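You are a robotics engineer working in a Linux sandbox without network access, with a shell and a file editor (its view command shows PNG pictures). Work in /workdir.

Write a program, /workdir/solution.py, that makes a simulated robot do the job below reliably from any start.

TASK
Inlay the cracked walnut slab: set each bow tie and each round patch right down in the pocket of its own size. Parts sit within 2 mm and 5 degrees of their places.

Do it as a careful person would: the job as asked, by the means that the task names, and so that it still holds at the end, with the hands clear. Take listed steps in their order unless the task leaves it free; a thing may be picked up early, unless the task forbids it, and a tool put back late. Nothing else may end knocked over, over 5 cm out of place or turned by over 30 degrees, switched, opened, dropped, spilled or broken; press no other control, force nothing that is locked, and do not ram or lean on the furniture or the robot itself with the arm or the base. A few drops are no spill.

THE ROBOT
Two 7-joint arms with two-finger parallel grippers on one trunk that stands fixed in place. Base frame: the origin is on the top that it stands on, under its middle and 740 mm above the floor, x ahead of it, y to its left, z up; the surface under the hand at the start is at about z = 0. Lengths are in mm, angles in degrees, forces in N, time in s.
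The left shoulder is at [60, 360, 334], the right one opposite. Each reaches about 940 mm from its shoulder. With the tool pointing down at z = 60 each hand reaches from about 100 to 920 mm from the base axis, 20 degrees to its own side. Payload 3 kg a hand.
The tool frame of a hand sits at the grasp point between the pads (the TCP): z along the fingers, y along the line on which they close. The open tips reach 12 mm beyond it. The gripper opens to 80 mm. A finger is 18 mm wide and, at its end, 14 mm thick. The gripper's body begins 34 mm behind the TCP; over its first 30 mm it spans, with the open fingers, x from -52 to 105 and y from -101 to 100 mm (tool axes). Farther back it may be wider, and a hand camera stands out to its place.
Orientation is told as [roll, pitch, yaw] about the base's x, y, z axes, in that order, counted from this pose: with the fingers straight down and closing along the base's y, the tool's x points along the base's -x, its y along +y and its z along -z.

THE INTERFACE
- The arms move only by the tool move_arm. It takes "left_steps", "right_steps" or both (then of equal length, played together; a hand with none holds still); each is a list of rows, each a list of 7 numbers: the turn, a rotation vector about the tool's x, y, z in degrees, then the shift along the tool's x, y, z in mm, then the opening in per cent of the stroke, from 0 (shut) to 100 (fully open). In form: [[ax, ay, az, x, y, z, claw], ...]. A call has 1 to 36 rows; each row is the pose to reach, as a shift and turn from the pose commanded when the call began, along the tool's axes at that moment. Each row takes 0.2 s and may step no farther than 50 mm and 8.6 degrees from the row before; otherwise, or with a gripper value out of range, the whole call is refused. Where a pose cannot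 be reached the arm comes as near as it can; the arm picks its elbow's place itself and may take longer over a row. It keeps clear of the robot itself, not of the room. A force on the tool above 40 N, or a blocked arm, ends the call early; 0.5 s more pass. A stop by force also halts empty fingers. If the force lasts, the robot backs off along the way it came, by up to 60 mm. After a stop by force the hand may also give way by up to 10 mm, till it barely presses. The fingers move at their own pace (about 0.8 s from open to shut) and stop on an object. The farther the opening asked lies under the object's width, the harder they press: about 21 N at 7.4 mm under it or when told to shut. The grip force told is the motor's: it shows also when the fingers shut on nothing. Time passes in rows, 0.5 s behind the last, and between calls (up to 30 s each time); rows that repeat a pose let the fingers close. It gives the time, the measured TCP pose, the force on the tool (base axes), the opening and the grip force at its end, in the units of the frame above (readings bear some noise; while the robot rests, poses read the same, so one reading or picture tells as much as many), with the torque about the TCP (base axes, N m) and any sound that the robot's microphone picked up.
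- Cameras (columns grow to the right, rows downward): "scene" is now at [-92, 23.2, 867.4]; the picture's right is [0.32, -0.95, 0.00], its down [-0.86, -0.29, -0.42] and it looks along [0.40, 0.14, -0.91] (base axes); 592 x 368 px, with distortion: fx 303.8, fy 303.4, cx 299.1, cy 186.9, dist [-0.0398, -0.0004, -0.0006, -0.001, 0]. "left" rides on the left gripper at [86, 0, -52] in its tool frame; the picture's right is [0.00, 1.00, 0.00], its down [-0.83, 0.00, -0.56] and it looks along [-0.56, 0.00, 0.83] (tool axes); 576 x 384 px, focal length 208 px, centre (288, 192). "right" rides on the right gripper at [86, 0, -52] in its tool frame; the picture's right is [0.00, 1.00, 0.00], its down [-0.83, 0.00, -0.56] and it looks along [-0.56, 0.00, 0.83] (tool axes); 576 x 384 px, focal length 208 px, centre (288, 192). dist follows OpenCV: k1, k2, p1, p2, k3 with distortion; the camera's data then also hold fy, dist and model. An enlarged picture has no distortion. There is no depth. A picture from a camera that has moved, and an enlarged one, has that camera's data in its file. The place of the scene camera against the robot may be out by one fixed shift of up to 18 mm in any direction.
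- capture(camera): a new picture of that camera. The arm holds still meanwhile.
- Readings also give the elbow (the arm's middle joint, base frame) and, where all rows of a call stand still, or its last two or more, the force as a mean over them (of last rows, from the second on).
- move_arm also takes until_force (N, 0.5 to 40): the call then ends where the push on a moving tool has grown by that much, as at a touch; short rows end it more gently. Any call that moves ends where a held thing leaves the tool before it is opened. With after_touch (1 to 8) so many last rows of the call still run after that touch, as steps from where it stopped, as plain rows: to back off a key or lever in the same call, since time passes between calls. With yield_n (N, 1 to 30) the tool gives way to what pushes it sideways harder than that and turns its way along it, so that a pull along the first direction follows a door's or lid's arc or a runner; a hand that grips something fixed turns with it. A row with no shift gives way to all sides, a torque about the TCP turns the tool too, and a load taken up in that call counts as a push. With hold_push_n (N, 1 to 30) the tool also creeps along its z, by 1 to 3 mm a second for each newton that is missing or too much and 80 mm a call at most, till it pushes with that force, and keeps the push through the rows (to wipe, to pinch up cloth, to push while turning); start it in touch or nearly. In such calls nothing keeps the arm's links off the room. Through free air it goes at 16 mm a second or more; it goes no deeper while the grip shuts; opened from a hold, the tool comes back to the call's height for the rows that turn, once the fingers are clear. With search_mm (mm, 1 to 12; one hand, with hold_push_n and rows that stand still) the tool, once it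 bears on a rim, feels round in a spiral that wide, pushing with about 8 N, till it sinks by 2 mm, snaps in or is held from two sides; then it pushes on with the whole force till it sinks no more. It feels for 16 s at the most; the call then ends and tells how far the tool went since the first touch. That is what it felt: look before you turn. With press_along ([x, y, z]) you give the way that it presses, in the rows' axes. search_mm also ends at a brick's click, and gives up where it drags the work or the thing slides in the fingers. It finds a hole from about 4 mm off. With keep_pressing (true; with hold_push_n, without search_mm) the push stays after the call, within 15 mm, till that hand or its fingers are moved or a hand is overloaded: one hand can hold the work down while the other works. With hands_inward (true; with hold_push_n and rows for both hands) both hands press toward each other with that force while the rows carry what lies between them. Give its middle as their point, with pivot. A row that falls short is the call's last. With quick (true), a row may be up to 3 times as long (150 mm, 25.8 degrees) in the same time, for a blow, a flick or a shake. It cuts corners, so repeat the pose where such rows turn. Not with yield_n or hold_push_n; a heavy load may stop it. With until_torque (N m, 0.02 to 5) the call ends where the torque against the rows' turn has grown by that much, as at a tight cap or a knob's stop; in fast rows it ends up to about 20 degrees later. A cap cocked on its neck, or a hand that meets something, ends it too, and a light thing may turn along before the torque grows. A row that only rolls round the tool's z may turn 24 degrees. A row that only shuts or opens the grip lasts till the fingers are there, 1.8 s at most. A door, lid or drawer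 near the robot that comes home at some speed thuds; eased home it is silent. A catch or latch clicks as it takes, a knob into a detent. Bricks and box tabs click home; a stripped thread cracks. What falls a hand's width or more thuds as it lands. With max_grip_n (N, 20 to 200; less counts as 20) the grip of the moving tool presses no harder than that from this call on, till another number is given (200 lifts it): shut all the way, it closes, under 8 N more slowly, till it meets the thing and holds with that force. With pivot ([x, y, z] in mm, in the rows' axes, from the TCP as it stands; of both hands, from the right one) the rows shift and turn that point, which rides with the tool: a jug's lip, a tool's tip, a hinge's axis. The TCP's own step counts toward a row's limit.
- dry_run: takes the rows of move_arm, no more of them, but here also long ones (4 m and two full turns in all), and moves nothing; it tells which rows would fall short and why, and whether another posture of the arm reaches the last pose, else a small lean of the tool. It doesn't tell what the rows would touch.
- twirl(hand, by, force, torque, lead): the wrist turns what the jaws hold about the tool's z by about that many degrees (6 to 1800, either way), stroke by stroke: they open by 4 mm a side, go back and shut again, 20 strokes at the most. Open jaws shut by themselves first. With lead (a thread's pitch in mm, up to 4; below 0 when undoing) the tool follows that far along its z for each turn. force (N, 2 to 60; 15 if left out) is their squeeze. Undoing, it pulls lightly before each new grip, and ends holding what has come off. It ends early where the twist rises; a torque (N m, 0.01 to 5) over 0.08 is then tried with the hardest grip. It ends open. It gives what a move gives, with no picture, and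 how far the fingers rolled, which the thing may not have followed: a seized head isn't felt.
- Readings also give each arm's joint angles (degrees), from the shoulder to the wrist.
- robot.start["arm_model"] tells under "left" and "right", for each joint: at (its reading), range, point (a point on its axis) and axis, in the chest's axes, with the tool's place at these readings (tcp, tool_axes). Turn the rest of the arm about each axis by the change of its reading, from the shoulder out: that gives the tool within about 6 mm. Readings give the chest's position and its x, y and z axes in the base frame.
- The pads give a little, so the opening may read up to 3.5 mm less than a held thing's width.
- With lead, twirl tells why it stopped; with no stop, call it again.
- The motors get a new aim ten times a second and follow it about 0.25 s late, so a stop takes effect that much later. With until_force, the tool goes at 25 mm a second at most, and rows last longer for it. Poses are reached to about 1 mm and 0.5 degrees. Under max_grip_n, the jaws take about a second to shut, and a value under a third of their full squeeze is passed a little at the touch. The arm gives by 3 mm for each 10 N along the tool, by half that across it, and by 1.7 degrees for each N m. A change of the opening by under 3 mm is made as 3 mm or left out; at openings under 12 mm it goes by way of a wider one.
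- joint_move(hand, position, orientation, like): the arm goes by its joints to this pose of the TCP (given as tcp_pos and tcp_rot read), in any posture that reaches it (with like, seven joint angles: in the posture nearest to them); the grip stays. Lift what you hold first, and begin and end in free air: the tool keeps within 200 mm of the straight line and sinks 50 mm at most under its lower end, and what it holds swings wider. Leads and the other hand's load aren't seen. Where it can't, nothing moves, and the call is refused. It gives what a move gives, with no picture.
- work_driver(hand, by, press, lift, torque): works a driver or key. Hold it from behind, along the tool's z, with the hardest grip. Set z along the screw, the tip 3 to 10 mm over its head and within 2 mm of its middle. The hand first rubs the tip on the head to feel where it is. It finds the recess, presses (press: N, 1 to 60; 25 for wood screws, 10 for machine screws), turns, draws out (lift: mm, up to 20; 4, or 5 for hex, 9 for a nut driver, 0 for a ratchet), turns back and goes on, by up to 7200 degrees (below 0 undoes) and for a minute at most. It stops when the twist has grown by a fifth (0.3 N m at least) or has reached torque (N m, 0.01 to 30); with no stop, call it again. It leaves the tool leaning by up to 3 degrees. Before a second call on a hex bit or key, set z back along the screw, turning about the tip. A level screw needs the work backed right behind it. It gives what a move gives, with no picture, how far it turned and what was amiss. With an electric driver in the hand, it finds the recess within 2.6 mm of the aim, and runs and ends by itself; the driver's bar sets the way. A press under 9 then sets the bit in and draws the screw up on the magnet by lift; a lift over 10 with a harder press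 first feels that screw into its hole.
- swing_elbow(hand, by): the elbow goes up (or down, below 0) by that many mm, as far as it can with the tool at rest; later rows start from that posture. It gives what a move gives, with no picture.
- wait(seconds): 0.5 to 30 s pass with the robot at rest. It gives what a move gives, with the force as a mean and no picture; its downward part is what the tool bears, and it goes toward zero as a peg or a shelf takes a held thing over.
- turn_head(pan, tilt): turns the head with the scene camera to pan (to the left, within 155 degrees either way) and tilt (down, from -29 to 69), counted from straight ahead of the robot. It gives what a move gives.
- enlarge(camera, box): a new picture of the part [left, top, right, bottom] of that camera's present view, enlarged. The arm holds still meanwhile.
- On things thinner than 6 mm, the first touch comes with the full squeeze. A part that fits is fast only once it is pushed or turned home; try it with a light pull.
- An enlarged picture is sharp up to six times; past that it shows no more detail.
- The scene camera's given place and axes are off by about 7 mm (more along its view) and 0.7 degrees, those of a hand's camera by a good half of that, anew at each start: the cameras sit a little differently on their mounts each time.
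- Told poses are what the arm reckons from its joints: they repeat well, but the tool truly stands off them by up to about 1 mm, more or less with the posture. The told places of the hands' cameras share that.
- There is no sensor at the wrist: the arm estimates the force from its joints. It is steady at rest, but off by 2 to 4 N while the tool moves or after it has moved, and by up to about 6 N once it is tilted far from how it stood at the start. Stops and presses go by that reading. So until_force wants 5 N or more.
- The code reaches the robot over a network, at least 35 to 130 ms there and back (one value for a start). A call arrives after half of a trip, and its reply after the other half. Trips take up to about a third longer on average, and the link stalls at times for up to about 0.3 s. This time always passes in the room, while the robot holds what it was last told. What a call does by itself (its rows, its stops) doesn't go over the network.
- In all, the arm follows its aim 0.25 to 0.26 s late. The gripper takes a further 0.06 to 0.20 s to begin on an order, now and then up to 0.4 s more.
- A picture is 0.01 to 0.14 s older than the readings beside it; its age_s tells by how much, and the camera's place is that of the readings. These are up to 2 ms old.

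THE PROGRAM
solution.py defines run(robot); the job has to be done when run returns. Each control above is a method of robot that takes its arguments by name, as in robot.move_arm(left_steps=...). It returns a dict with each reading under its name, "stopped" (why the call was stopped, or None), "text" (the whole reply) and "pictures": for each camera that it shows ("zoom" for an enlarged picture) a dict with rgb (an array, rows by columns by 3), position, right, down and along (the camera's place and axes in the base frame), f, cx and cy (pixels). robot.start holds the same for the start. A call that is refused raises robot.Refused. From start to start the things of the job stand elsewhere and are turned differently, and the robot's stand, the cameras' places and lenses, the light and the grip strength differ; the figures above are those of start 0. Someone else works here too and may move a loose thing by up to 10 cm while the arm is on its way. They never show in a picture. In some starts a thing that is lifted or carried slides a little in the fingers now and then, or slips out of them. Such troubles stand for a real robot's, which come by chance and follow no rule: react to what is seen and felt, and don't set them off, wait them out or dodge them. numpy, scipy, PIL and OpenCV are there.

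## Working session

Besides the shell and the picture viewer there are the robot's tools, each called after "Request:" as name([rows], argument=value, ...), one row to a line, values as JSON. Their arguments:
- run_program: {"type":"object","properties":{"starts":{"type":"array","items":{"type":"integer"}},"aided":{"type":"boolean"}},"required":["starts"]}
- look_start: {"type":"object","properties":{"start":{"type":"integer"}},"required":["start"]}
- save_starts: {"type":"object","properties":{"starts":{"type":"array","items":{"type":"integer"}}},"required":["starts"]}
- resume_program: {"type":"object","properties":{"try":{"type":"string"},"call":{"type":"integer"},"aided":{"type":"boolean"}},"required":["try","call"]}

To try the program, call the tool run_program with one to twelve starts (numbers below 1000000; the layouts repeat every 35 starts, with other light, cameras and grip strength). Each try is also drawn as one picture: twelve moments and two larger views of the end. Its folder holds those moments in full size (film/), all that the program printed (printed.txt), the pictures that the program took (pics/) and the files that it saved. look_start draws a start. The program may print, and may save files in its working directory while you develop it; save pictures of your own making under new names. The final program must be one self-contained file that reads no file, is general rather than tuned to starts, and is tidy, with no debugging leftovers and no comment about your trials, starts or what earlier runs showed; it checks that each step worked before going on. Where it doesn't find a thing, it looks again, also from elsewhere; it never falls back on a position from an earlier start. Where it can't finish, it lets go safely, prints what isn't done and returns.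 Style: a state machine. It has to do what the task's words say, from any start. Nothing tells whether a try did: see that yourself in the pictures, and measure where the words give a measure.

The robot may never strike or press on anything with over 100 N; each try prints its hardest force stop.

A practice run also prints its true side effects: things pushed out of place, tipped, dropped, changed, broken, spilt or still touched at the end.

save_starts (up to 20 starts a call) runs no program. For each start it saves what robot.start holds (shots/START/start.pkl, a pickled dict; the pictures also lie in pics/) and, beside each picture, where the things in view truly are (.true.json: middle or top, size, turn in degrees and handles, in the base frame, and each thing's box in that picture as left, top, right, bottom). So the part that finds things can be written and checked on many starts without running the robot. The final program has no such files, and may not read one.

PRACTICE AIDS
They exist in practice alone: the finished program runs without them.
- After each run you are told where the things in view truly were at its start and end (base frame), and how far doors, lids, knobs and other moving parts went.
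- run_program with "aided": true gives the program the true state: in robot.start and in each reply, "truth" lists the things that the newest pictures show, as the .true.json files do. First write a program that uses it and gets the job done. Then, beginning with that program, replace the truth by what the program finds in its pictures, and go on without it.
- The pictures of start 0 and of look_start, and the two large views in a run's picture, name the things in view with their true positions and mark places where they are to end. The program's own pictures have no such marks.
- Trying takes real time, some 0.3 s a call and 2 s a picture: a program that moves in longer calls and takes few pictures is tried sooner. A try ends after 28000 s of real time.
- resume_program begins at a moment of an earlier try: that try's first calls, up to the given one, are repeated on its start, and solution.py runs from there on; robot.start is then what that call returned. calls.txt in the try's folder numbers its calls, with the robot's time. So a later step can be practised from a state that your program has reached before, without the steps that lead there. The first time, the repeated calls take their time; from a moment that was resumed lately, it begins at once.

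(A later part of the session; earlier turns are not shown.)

Request:
run_program(starts=[114,115,117,118,119,120,121,122,123,124,125,126])

```text
start 114: the program ran to its end; ended at 655 s after 469 calls; force stops 0; side effects: none; picture: runs/039_start114/film.png
truly, at the start (base frame, mm): maple bow tie middle [325.0, -453.0, 11.0], turned -84.0 degrees; maple bow tie middle [157.0, 83.0, 11.0], turned -102.0 degrees; maple bow tie middle [387.0, 187.0, 11.0], turned -90.0 degrees; maple bow tie middle [439.0, -488.0, 11.0], turned -90.0 degrees; maple bow tie middle [463.0, 163.0, 11.0], turned -84.0 degrees; maple bow tie middle [293.0, 146.0, 11.0], turned -170.0 degrees; maple bow tie middle [480.0, -438.0, 11.0], turned -96.0 degrees; round red patch middle [238.0, 204.0, 11.0], turned -119.0 degrees; round red patch middle [388.0, -526.0, 11.0], turned 42.0 degrees; round red patch middle [291.0, 201.0, 11.0], turned 36.0 degrees; round red patch middle [297.0, 305.0, 11.0], turned -97.0 degrees; leaflet middle [626.0, -195.0, 133.0], turned -96.0 degrees; cracked walnut slab middle [360.0, -140.0, 21.0], turned -90.0 degrees
truly, at the end (base frame, mm): maple bow tie middle [354.0, 57.0, 40.0], turned -176.0 degrees; maple bow tie middle [366.0, -2.0, 40.0], turned -8.0 degrees; maple bow tie middle [369.0, -58.0, 40.0], turned -173.0 degrees; maple bow tie middle [374.0, -112.0, 40.0], turned -5.0 degrees; maple bow tie middle [389.0, -218.0, 40.0], turned -12.0 degrees; maple bow tie middle [387.0, -166.0, 40.0], turned -170.0 degrees; maple bow tie middle [386.0, -316.0, 40.0], turned 165.0 degrees; maple bow tie middle [384.0, -268.0, 40.0], turned 8.0 degrees; round red patch middle [282.0, -10.0, 40.0], turned -89.0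 degrees; round red patch middle [434.0, -275.0, 40.0], turned 19.0 degrees; round red patch middle [292.0, -190.0, 40.0], turned 12.0 degrees; round red patch middle [290.0, -330.0, 40.0], turned -84.0 degrees; round red patch middle [443.0, -35.0, 40.0], turned 83.0 degrees; short red strip middle [352.0, 647.0, 10.0], turned 0.0 degrees; short walnut rail middle [342.0, 690.0, 10.0], turned 0.0 degrees
All parts are seated.

start 115: the program ran to its end; ended at 708 s after 472 calls; force stops 0; side effects: none; picture: runs/039_start115/film.png
truly, at the start (base frame, mm): maple bow tie middle [314.0, -165.0, 11.0], turned 86.0 degrees; maple bow tie middle [243.0, 501.0, 11.0], turned -78.0 degrees; maple bow tie middle [375.0, 469.0, 11.0], turned -91.0 degrees; maple bow tie middle [527.0, -215.0, 11.0], turned -166.0 degrees; maple bow tie middle [151.0, -30.0, 11.0], turned -88.0 degrees; maple bow tie middle [440.0, 478.0, 11.0], turned -96.0 degrees; maple bow tie middle [327.0, 489.0, 11.0], turned -104.0 degrees; maple bow tie middle [433.0, -141.0, 11.0], turned -86.0 degrees; round red patch middle [296.0, 591.0, 11.0], turned -98.0 degrees; round red patch middle [155.0, -195.0, 11.0], turned -81.0 degrees; round red patch middle [389.0, -146.0, 11.0], turned 24.0 degrees; round red patch middle [502.0, 580.0, 11.0], turned 99.0 degrees; leaflet middle [678.0, 108.0, 133.0], turned -90.0 degrees; cracked walnut slab middle [360.0, 160.0, 21.0], turned -90.0 degrees
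truly, at the end (base frame, mm): maple bow tie middle [354.0, 357.0, 40.0], turned 4.0 degrees; maple bow tie middle [366.0, 298.0, 40.0], turned -8.0 degrees; maple bow tie middle [369.0, 242.0, 40.0], turned 7.0 degrees; maple bow tie middle [374.0, 188.0, 40.0], turned -5.0 degrees; maple bow tie middle [387.0, 134.0, 40.0], turned 10.0 degrees; maple bow tie middle [389.0, 82.0, 40.0], turned -12.0 degrees; maple bow tie middle [384.0, 32.0, 40.0], turned -172.0 degrees; maple bow tie middle [386.0, -16.0, 40.0], turned 165.0 degrees; round red patch middle [282.0, 290.0, 40.0], turned 52.0 degrees; round red patch middle [434.0, 25.0, 40.0], turned -111.0 degrees; round red patch middle [292.0, 110.0, 40.0], turned -96.0 degrees; round red patch middle [290.0, -30.0, 40.0], turned 69.0 degrees; round red patch middle [443.0, 265.0, 40.0], turned 173.0 degrees
All parts are seated.

start 117: the program ran to its end; ended at 703 s after 495 calls; force stops 0; side effects: none; picture: runs/039_start117/film.png
truly, at the start (base frame, mm): maple bow tie middle [321.0, -172.0, 11.0], turned -79.0 degrees; maple bow tie middle [403.0, 488.0, 11.0], turned -93.0 degrees; maple bow tie middle [512.0, -149.0, 11.0], turned -117.0 degrees; maple bow tie middle [182.0, -161.0, 11.0], turned -149.0 degrees; maple bow tie middle [453.0, 483.0, 11.0], turned -92.0 degrees; maple bow tie middle [315.0, 467.0, 11.0], turned -78.0 degrees; maple bow tie middle [430.0, -151.0, 11.0], turned -101.0 degrees; round red patch middle [313.0, 592.0, 11.0], turned -59.0 degrees; round red patch middle [251.0, -230.0, 11.0], turned -11.0 degrees; round red patch middle [439.0, -256.0, 11.0], turned 43.0 degrees; round red patch middle [294.0, 525.0, 11.0], turned 87.0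 degrees; cracked walnut slab middle [360.0, 160.0, 21.0], turned -90.0 degrees; leaflet middle [642.0, 276.0, 133.0], turned -82.0 degrees
truly, at the end (base frame, mm): maple bow tie middle [354.0, 357.0, 40.0], turned -176.0 degrees; maple bow tie middle [366.0, 298.0, 40.0], turned -8.0 degrees; maple bow tie middle [370.0, 242.0, 40.0], turned 7.0 degrees; maple bow tie middle [374.0, 188.0, 40.0], turned 175.0 degrees; maple bow tie middle [387.0, 134.0, 40.0], turned 10.0 degrees; maple bow tie middle [388.0, 82.0, 40.0], turned 168.0 degrees; maple bow tie middle [384.0, 32.0, 40.0], turned -172.0 degrees; maple bow tie middle [386.0, -16.0, 40.0], turned 165.0 degrees; round red patch middle [282.0, 290.0, 40.0], turned -29.0 degrees; round red patch middle [434.0, 25.0, 40.0], turned -36.0 degrees; round red patch middle [292.0, 110.0, 40.0], turned 13.0 degrees; round red patch middle [290.0, -30.0, 40.0], turned -33.0 degrees; round red patch middle [443.0, 265.0, 40.0], turned 150.0 degrees
All parts are seated.

start 118: the program ran to its end; ended at 692 s after 469 calls; force stops 0; side effects: none; picture: runs/039_start118/film.png
truly, at the start (base frame, mm): maple bow tie middle [280.0, -535.0, 11.0], turned -108.0 degrees; maple bow tie middle [127.0, 71.0, 11.0], turned -83.0 degrees; maple bow tie middle [343.0, 111.0, 11.0], turned -88.0 degrees; maple bow tie middle [423.0, -513.0, 11.0], turned -76.0 degrees; maple bow tie middle [451.0, 137.0, 11.0], turned -115.0 degrees; maple bow tie middle [276.0, 116.0, 11.0], turned -104.0 degrees; maple bow tie middle [368.0, -482.0, 11.0], turned -80.0 degrees; round red patch middle [240.0, 228.0, 11.0], turned -119.0 degrees; round red patch middle [362.0, -569.0, 11.0],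 turned 24.0 degrees; round red patch middle [401.0, 240.0, 11.0], turned 96.0 degrees; round red patch middle [54.0, 181.0, 11.0], turned 161.0 degrees; leaflet middle [614.0, -160.0, 133.0], turned -91.0 degrees; cracked walnut slab middle [310.0, -190.0, 21.0], turned -90.0 degrees
truly, at the end (base frame, mm): maple bow tie middle [304.0, 7.0, 40.0], turned 4.0 degrees; maple bow tie middle [316.0, -52.0, 40.0], turned -8.0 degrees; maple bow tie middle [324.0, -162.0, 40.0], turned 175.0 degrees; maple bow tie middle [319.0, -108.0, 40.0], turned 7.0 degrees; maple bow tie middle [338.0, -268.0, 40.0], turned 168.0 degrees; maple bow tie middle [337.0, -216.0, 40.0], turned 10.0 degrees; maple bow tie middle [336.0, -366.0, 40.0], turned -15.0 degrees; maple bow tie middle [334.0, -318.0, 40.0], turned -172.0 degrees; round red patch middle [232.0, -60.0, 40.0], turned 61.0 degrees; round red patch middle [384.0, -325.0, 40.0], turned 1.0 degrees; round red patch middle [242.0, -240.0, 40.0], turned 84.0 degrees; round red patch middle [240.0, -380.0, 40.0], turned 156.0 degrees; round red patch middle [393.0, -85.0, 40.0], turned -79.0 degrees; foot holder middle [457.0, 760.0, 11.0], turned -90.0 degrees
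All parts are seated.

start 119: the program ran to its end; ended at 742 s after 532 calls; force stops 0; side effects: none; picture: runs/039_start119/film.png
truly, at the start (base frame, mm): maple bow tie middle [320.0, -275.0, 11.0], turned -99.0 degrees; maple bow tie middle [223.0, 378.0, 11.0], turned -104.0 degrees; maple bow tie middle [388.0, 387.0, 11.0], turned -61.0 degrees; maple bow tie middle [563.0, -228.0, 11.0], turned -123.0 degrees; maple bow tie middle [195.0, -270.0, 11.0], turned -119.0 degrees; maple bow tie middle [502.0, 381.0, 11.0], turned -67.0 degrees; maple bow tie middle [297.0, 370.0, 11.0], turned -131.0 degrees; maple bow tie middle [401.0, -254.0, 11.0], turned -68.0 degrees; round red patch middle [328.0, 479.0, 11.0], turned -103.0 degrees; round red patch middle [360.0, -418.0, 11.0], turned -65.0 degrees; round red patch middle [387.0, -320.0, 11.0], turned -7.0 degrees; round red patch middle [429.0, 476.0, 11.0], turned 53.0 degrees; round red patch middle [248.0, 501.0, 11.0], turned 107.0 degrees; leaflet middle [665.0, 40.0, 133.0], turned -91.0 degrees; cracked walnut slab middle [360.0, 60.0, 21.0], turned -90.0 degrees
truly, at the end (base frame, mm): maple bow tie middle [354.0, 257.0, 40.0], turned 4.0 degrees; maple bow tie middle [366.0, 198.0, 40.0], turned -8.0 degrees; maple bow tie middle [374.0, 88.0, 40.0], turned -5.0 degrees; maple bow tie middle [370.0, 142.0, 40.0], turned 7.0 degrees; maple bow tie middle [388.0, -18.0, 40.0], turned -12.0 degrees; maple bow tie middle [387.0, 34.0, 40.0], turned -170.0 degrees; maple bow tie middle [384.0, -68.0, 40.0], turned -172.0 degrees; maple bow tie middle [386.0, -116.0, 40.0], turned 165.0 degrees; round red patch middle [282.0, 190.0, 40.0], turned -162.0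 degrees; round red patch middle [434.0, -75.0, 40.0], turned 115.0 degrees; round red patch middle [292.0, 10.0, 40.0], turned -157.0 degrees; round red patch middle [290.0, -130.0, 40.0], turned 21.0 degrees; round red patch middle [443.0, 165.0, 40.0], turned 171.0 degrees
All parts are seated.

start 120: the program ran to its end; ended at 725 s after 492 calls; force stops 0; side effects: none; picture: runs/039_start120/film.png
truly, at the start (base frame, mm): maple bow tie middle [280.0, -509.0, 11.0], turned -73.0 degrees; maple bow tie middle [117.0, 121.0, 11.0], turned -96.0 degrees; maple bow tie middle [221.0, 161.0, 11.0], turned -85.0 degrees; maple bow tie middle [430.0, -496.0, 11.0], turned -89.0 degrees; maple bow tie middle [467.0, 99.0, 11.0], turned -95.0 degrees; maple bow tie middle [356.0, 135.0, 11.0], turned -78.0 degrees; maple bow tie middle [347.0, -504.0, 11.0], turned -92.0 degrees; round red patch middle [276.0, 204.0, 11.0], turned -76.0 degrees; round red patch middle [263.0, -595.0, 11.0], turned -65.0 degrees; round red patch middle [409.0, -602.0, 11.0], turned 42.0 degrees; round red patch middle [467.0, 225.0, 11.0], turned 42.0 degrees; round red patch middle [65.0, 185.0, 11.0], turned -162.0 degrees; leaflet middle [614.0, -206.0, 133.0], turned -90.0 degrees; cracked walnut slab middle [310.0, -190.0, 21.0], turned -90.0 degrees
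truly, at the end (base frame, mm): maple bow tie middle [304.0, 7.0, 40.0], turned 4.0 degrees; maple bow tie middle [316.0, -52.0, 40.0], turned 172.0 degrees; maple bow tie middle [319.0, -108.0, 40.0], turned 7.0 degrees; maple bow tie middle [324.0, -162.0, 40.0], turned -5.0 degrees; maple bow tie middle [338.0, -268.0, 40.0], turned 168.0 degrees; maple bow tie middle [337.0, -216.0, 40.0], turned -170.0 degrees; maple bow tie middle [336.0, -366.0, 40.0], turned -15.0 degrees; maple bow tie middle [334.0, -318.0, 40.0], turned 8.0 degrees; round red patch middle [232.0, -60.0, 40.0], turned -76.0 degrees; round red patch middle [384.0, -325.0, 40.0], turned 145.0 degrees; round red patch middle [242.0, -240.0, 40.0], turned -48.0 degrees; round red patch middle [240.0, -380.0, 40.0], turned -108.0 degrees; round red patch middle [393.0, -85.0, 40.0], turned -72.0 degrees; foot holder middle [457.0, 760.0, 11.0], turned -90.0 degrees
All parts are seated.

start 121: the program ran to its end; ended at 807 s after 530 calls; force stops 0; side effects: none; picture: runs/039_start121/film.png
truly, at the start (base frame, mm): maple bow tie middle [321.0, -160.0, 11.0], turned -88.0 degrees; maple bow tie middle [387.0, 481.0, 11.0], turned -102.0 degrees; maple bow tie middle [465.0, -143.0, 11.0], turned -93.0 degrees; maple bow tie middle [182.0, -116.0, 11.0], turned -78.0 degrees; maple bow tie middle [546.0, 435.0, 11.0], turned -106.0 degrees; maple bow tie middle [326.0, 447.0, 11.0], turned -94.0 degrees; maple bow tie middle [376.0, -151.0, 11.0], turned -117.0 degrees; round red patch middle [298.0, 531.0, 11.0], turned -77.0 degrees; round red patch middle [248.0, -224.0, 11.0], turned -53.0 degrees; round red patch middle [399.0, -214.0, 11.0],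 turned -19.0 degrees; round red patch middle [495.0, 497.0, 11.0], turned 68.0 degrees; leaflet middle [670.0, 47.0, 133.0], turned -91.0 degrees; cracked walnut slab middle [360.0, 160.0, 21.0], turned -90.0 degrees
truly, at the end (base frame, mm): maple bow tie middle [354.0, 357.0, 40.0], turned -176.0 degrees; maple bow tie middle [366.0, 298.0, 40.0], turned -8.0 degrees; maple bow tie middle [370.0, 242.0, 40.0], turned 7.0 degrees; maple bow tie middle [374.0, 188.0, 40.0], turned -5.0 degrees; maple bow tie middle [388.0, 82.0, 40.0], turned 168.0 degrees; maple bow tie middle [387.0, 134.0, 40.0], turned -170.0 degrees; maple bow tie middle [384.0, 32.0, 40.0], turned -172.0 degrees; maple bow tie middle [386.0, -16.0, 40.0], turned 165.0 degrees; round red patch middle [282.0, 290.0, 40.0], turned -17.0 degrees; round red patch middle [434.0, 25.0, 40.0], turned -53.0 degrees; round red patch middle [292.0, 110.0, 40.0], turned 71.0 degrees; round red patch middle [290.0, -30.0, 40.0], turned -22.0 degrees; round red patch middle [443.0, 265.0, 40.0], turned -171.0 degrees
72 mm bow tie: no longer where it was
72 mm bow tie: slipped out of the fingers
All parts are seated.

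start 122: the program ran to its end; ended at 709 s after 483 calls; force stops 0; side effects: none; picture: runs/039_start122/film.png
truly, at the start (base frame, mm): maple bow tie middle [325.0, -207.0, 11.0], turned -73.0 degrees; maple bow tie middle [379.0, 495.0, 11.0], turned -91.0 degrees; maple bow tie middle [478.0, -145.0, 11.0], turned -134.0 degrees; maple bow tie middle [183.0, -111.0, 11.0], turned -98.0 degrees; maple bow tie middle [434.0, 515.0, 11.0], turned -85.0 degrees; maple bow tie middle [325.0, 483.0, 11.0], turned -99.0 degrees; maple bow tie middle [404.0, -145.0, 11.0], turned -101.0 degrees; round red patch middle [326.0, 581.0, 11.0], turned -118.0 degrees; round red patch middle [181.0, -220.0, 11.0], turned -21.0 degrees; round red patch middle [445.0, -227.0, 11.0], turned 42.0 degrees; round red patch middle [514.0, 556.0, 11.0], turned 44.0 degrees; round red patch middle [277.0, 458.0, 11.0], turned 3.0 degrees; leaflet middle [646.0, 196.0, 133.0], turned -99.0 degrees; cracked walnut slab middle [360.0, 160.0, 21.0], turned -90.0 degrees
truly, at the end (base frame, mm): maple bow tie middle [354.0, 357.0, 40.0], turned 4.0 degrees; maple bow tie middle [366.0, 298.0, 40.0], turned -8.0 degrees; maple bow tie middle [370.0, 242.0, 40.0], turned 7.0 degrees; maple bow tie middle [374.0, 188.0, 40.0], turned -5.0 degrees; maple bow tie middle [388.0, 82.0, 40.0], turned -12.0 degrees; maple bow tie middle [387.0, 134.0, 40.0], turned 10.0 degrees; maple bow tie middle [384.0, 32.0, 40.0], turned -172.0 degrees; maple bow tie middle [386.0, -16.0, 40.0], turned 165.0 degrees; round red patch middle [282.0, 290.0, 40.0], turned -178.0 degrees; round red patch middle [434.0, 25.0, 40.0], turned -51.0 degrees; round red patch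 middle [292.0, 110.0, 40.0], turned 162.0 degrees; round red patch middle [290.0, -30.0, 40.0], turned -46.0 degrees; round red patch middle [443.0, 265.0, 40.0], turned 123.0 degrees
All parts are seated.

start 123: the program ran to its end; ended at 760 s after 506 calls; force stops 0; side effects: none; picture: runs/039_start123/film.png
truly, at the start (base frame, mm): maple bow tie middle [274.0, -563.0, 11.0], turned -92.0 degrees; maple bow tie middle [141.0, 143.0, 11.0], turned -101.0 degrees; maple bow tie middle [322.0, 117.0, 11.0], turned -84.0 degrees; maple bow tie middle [438.0, -534.0, 11.0], turned -98.0 degrees; maple bow tie middle [392.0, 107.0, 11.0], turned -83.0 degrees; maple bow tie middle [198.0, 110.0, 11.0], turned -114.0 degrees; maple bow tie middle [356.0, -495.0, 11.0], turned -62.0 degrees; round red patch middle [228.0, 196.0, 11.0], turned -91.0 degrees; round red patch middle [176.0, -560.0, 11.0], turned -13.0 degrees; round red patch middle [214.0, -606.0, 11.0], turned 1.0 degrees; round red patch middle [363.0, 253.0, 11.0], turned 37.0 degrees; round red patch middle [218.0, 277.0, 11.0], turned 27.0 degrees; leaflet middle [590.0, -147.0, 133.0], turned -95.0 degrees; cracked walnut slab middle [310.0, -190.0, 21.0], turned -90.0 degrees
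truly, at the end (base frame, mm): maple bow tie middle [304.0, 7.0, 40.0], turned 4.0 degrees; maple bow tie middle [316.0, -52.0, 40.0], turned 172.0 degrees; maple bow tie middle [324.0, -162.0, 40.0], turned 175.0 degrees; maple bow tie middle [319.0, -108.0, 40.0], turned -173.0 degrees; maple bow tie middle [339.0, -268.0, 40.0], turned 168.0 degrees; maple bow tie middle [337.0, -216.0, 40.0], turned -170.0 degrees; maple bow tie middle [336.0, -366.0, 40.0], turned -15.0 degrees; maple bow tie middle [334.0, -318.0, 40.0], turned 8.0 degrees; round red patch middle [232.0, -60.0, 40.0], turned 58.0 degrees; round red patch middle [384.0, -325.0, 40.0], turned 47.0 degrees; round red patch middle [242.0, -240.0, 40.0], turned -179.0 degrees; round red patch middle [240.0, -380.0, 40.0], turned 97.0 degrees; round red patch middle [393.0, -85.0, 40.0], turned -152.0 degrees; foot holder middle [457.0, 760.0, 11.0], turned -90.0 degrees
All parts are seated.

start 124: the program ran to its end; ended at 812 s after 527 calls; force stops 0; side effects: none; picture: runs/039_start124/film.png
truly, at the start (base frame, mm): maple bow tie middle [261.0, -246.0, 11.0], turned -80.0 degrees; maple bow tie middle [332.0, 441.0, 11.0], turned -70.0 degrees; maple bow tie middle [397.0, -192.0, 11.0], turned -98.0 degrees; maple bow tie middle [137.0, -192.0, 11.0], turned -58.0 degrees; maple bow tie middle [405.0, 455.0, 11.0], turned -107.0 degrees; maple bow tie middle [274.0, 408.0, 11.0], turned -82.0 degrees; maple bow tie middle [322.0, -184.0, 11.0], turned -109.0 degrees; round red patch middle [284.0, 519.0, 11.0], turned -7.0 degrees; round red patch middle [292.0, -377.0, 11.0], turned 36.0 degrees; round red patch middle [400.0, -292.0, 11.0], turned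 -16.0 degrees; round red patch middle [423.0, 517.0, 11.0], turned 55.0 degrees; round red patch middle [313.0, 571.0, 11.0], turned -13.0 degrees; leaflet middle [586.0, 204.0, 133.0], turned -87.0 degrees
truly, at the end (base frame, mm): maple bow tie middle [304.0, 307.0, 40.0], turned 4.0 degrees; maple bow tie middle [316.0, 248.0, 40.0], turned 172.0 degrees; maple bow tie middle [320.0, 192.0, 40.0], turned 7.0 degrees; maple bow tie middle [324.0, 138.0, 40.0], turned -5.0 degrees; maple bow tie middle [337.0, 84.0, 40.0], turned 10.0 degrees; maple bow tie middle [338.0, 32.0, 40.0], turned -12.0 degrees; maple bow tie middle [334.0, -18.0, 40.0], turned -172.0 degrees; maple bow tie middle [336.0, -66.0, 40.0], turned 165.0 degrees; round red patch middle [232.0, 240.0, 40.0], turned 23.0 degrees; round red patch middle [384.0, -25.0, 40.0], turned -174.0 degrees; round red patch middle [242.0, 60.0, 40.0], turned -76.0 degrees; round red patch middle [240.0, -80.0, 40.0], turned -35.0 degrees; round red patch middle [393.0, 215.0, 40.0], turned -163.0 degrees
All parts are seated.

start 125: the program ran to its end; ended at 784 s after 506 calls; force stops 0; side effects: none; picture: runs/039_start125/film.png
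truly, at the start (base frame, mm): maple bow tie middle [337.0, -517.0, 11.0], turned -85.0 degrees; maple bow tie middle [158.0, 139.0, 11.0], turned -74.0 degrees; maple bow tie middle [393.0, 191.0, 11.0], turned -65.0 degrees; maple bow tie middle [552.0, -345.0, 11.0], turned -109.0 degrees; maple bow tie middle [482.0, 200.0, 11.0], turned -75.0 degrees; maple bow tie middle [330.0, 203.0, 11.0], turned -117.0 degrees; maple bow tie middle [441.0, -446.0, 11.0], turned -103.0 degrees; round red patch middle [313.0, 286.0, 11.0], turned -63.0 degrees; round red patch middle [504.0, -534.0, 11.0], turned 13.0 degrees; round red patch middle [385.0, 279.0, 11.0], turned 66.0 degrees; round red patch middle [239.0, 327.0, 11.0], turned -59.0 degrees; leaflet middle [637.0, -73.0, 133.0], turned -92.0 degrees; cracked walnut slab middle [360.0, -140.0, 21.0], turned -90.0 degrees
truly, at the end (base frame, mm): maple bow tie middle [354.0, 57.0, 40.0], turned 4.0 degrees; maple bow tie middle [366.0, -2.0, 40.0], turned -8.0 degrees; maple bow tie middle [374.0, -112.0, 40.0], turned 175.0 degrees; maple bow tie middle [369.0, -58.0, 40.0], turned 7.0 degrees; maple bow tie middle [388.0, -218.0, 40.0], turned -12.0 degrees; maple bow tie middle [387.0, -166.0, 40.0], turned -170.0 degrees; maple bow tie middle [386.0, -316.0, 40.0], turned -15.0 degrees; maple bow tie middle [384.0, -268.0, 40.0], turned -172.0 degrees; round red patch middle [282.0, -10.0, 40.0], turned 147.0 degrees; round red patch middle [434.0, -275.0, 40.0], turned 152.0 degrees; round red patch middle [292.0, -190.0, 40.0], turned 42.0 degrees; round red patch middle [290.0, -330.0, 40.0], turned 126.0 degrees; round red patch middle [443.0, -35.0, 40.0], turned 1.0 degrees; short red strip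 middle [352.0, 647.0, 10.0], turned 0.0 degrees; short walnut rail middle [342.0, 690.0, 10.0], turned 0.0 degrees
84 mm bow tie: no longer where it was
All parts are seated.

start 126: the program ran to its end; ended at 764 s after 537 calls; force stops 0; side effects: none; picture: runs/039_start126/film.png
truly, at the start (base frame, mm): maple bow tie middle [310.0, -289.0, 11.0], turned -82.0 degrees; maple bow tie middle [164.0, 267.0, 11.0], turned -108.0 degrees; maple bow tie middle [246.0, 371.0, 11.0], turned -114.0 degrees; maple bow tie middle [517.0, -239.0, 11.0], turned -62.0 degrees; maple bow tie middle [201.0, -277.0, 11.0], turned -95.0 degrees; maple bow tie middle [422.0, 396.0, 11.0], turned -81.0 degrees; maple bow tie middle [355.0, 362.0, 11.0], turned -121.0 degrees; maple bow tie middle [439.0, -251.0, 11.0], turned -96.0 degrees; round red patch middle [317.0, 431.0, 11.0], turned -76.0 degrees; round red patch middle [120.0, -246.0, 11.0], turned 68.0 degrees; round red patch middle [368.0, -249.0, 11.0], turned 1.0 degrees; round red patch middle [446.0, 465.0, 11.0], turned 85.0 degrees; leaflet middle [629.0, 55.0, 133.0], turned -85.0 degrees; cracked walnut slab middle [360.0, 60.0, 21.0], turned -90.0 degrees
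truly, at the end (base frame, mm): maple bow tie middle [354.0, 257.0, 40.0], turned 4.0 degrees; maple bow tie middle [366.0, 198.0, 40.0], turned -8.0 degrees; maple bow tie middle [369.0, 142.0, 40.0], turned 7.0 degrees; maple bow tie middle [374.0, 88.0, 40.0], turned 175.0 degrees; maple bow tie middle [387.0, 34.0, 40.0], turned 10.0 degrees; maple bow tie middle [388.0, -18.0, 40.0], turned 168.0 degrees; maple bow tie middle [384.0, -68.0, 40.0], turned 8.0 degrees; maple bow tie middle [386.0, -116.0, 40.0], turned 165.0 degrees; round red patch middle [282.0, 190.0, 40.0], turned 75.0 degrees; round red patch middle [434.0, -75.0, 40.0], turned 39.0 degrees; round red patch middle [292.0, 10.0, 40.0], turned -120.0 degrees; round red patch middle [290.0, -130.0, 40.0], turned 26.0 degrees; round red patch middle [443.0, 165.0, 40.0], turned -173.0 degrees
25 mm round patch: no longer where it was
All parts are seated.
```

```bash
cd /workdir && for s in 114 115 117 118 119 120 121 122 123 124 125 126; do echo -n "$s:$(ls -d runs/*_start$s | wc -l) "; done; echo; md5sum solution.py runs/039_start126/solution.py
```

```text
114:1 115:1 117:1 118:1 119:1 120:1 121:1 122:1 123:1 124:1 125:1 126:1 
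581a9cac2c7a03e4d9304531acdd7b84  solution.py
581a9cac2c7a03e4d9304531acdd7b84  runs/039_start126/solution.py
```

View /workdir/runs/039_start121/film.png

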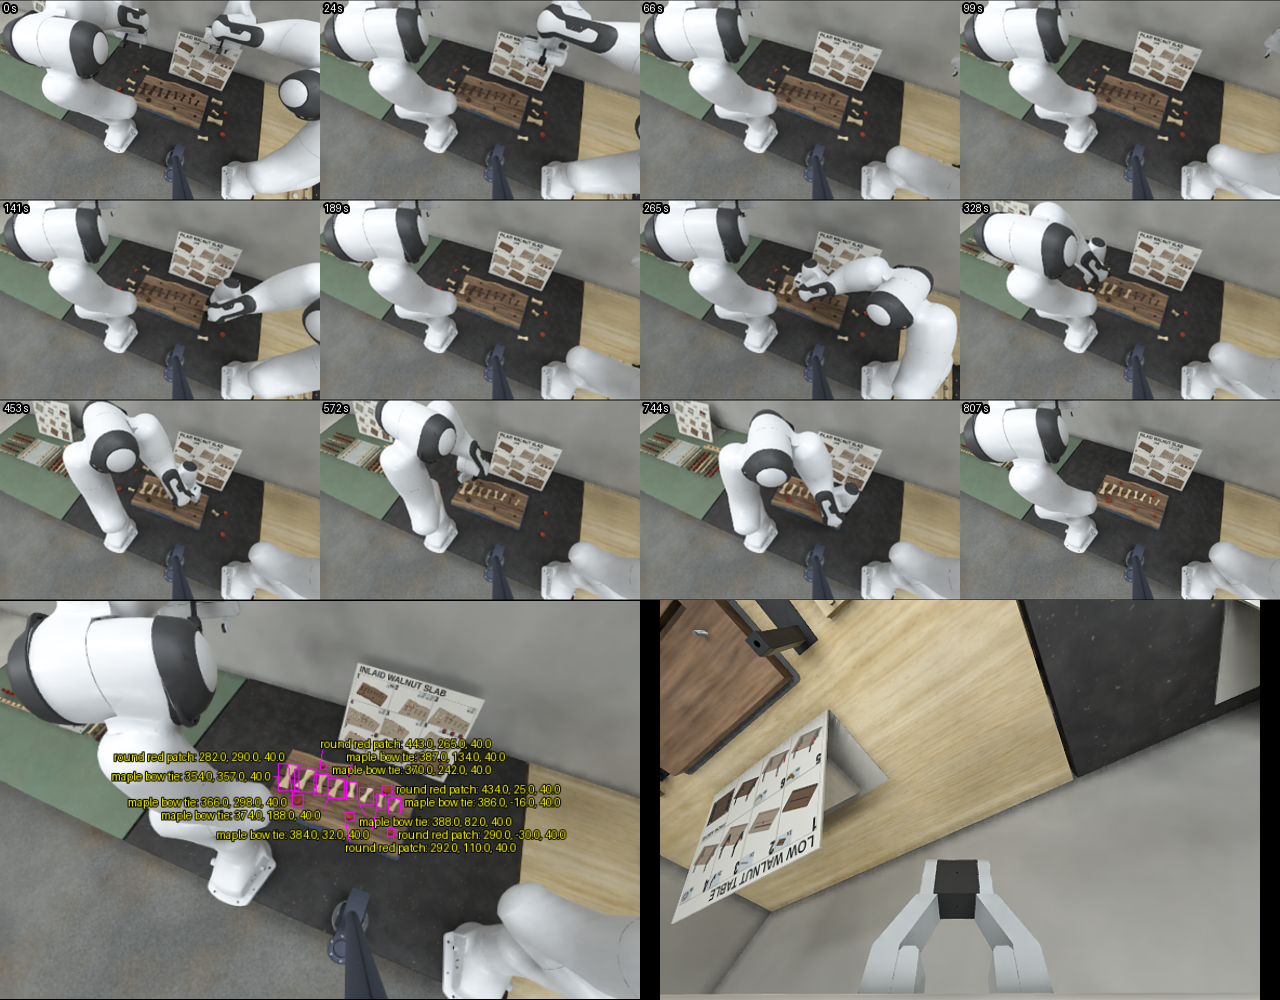

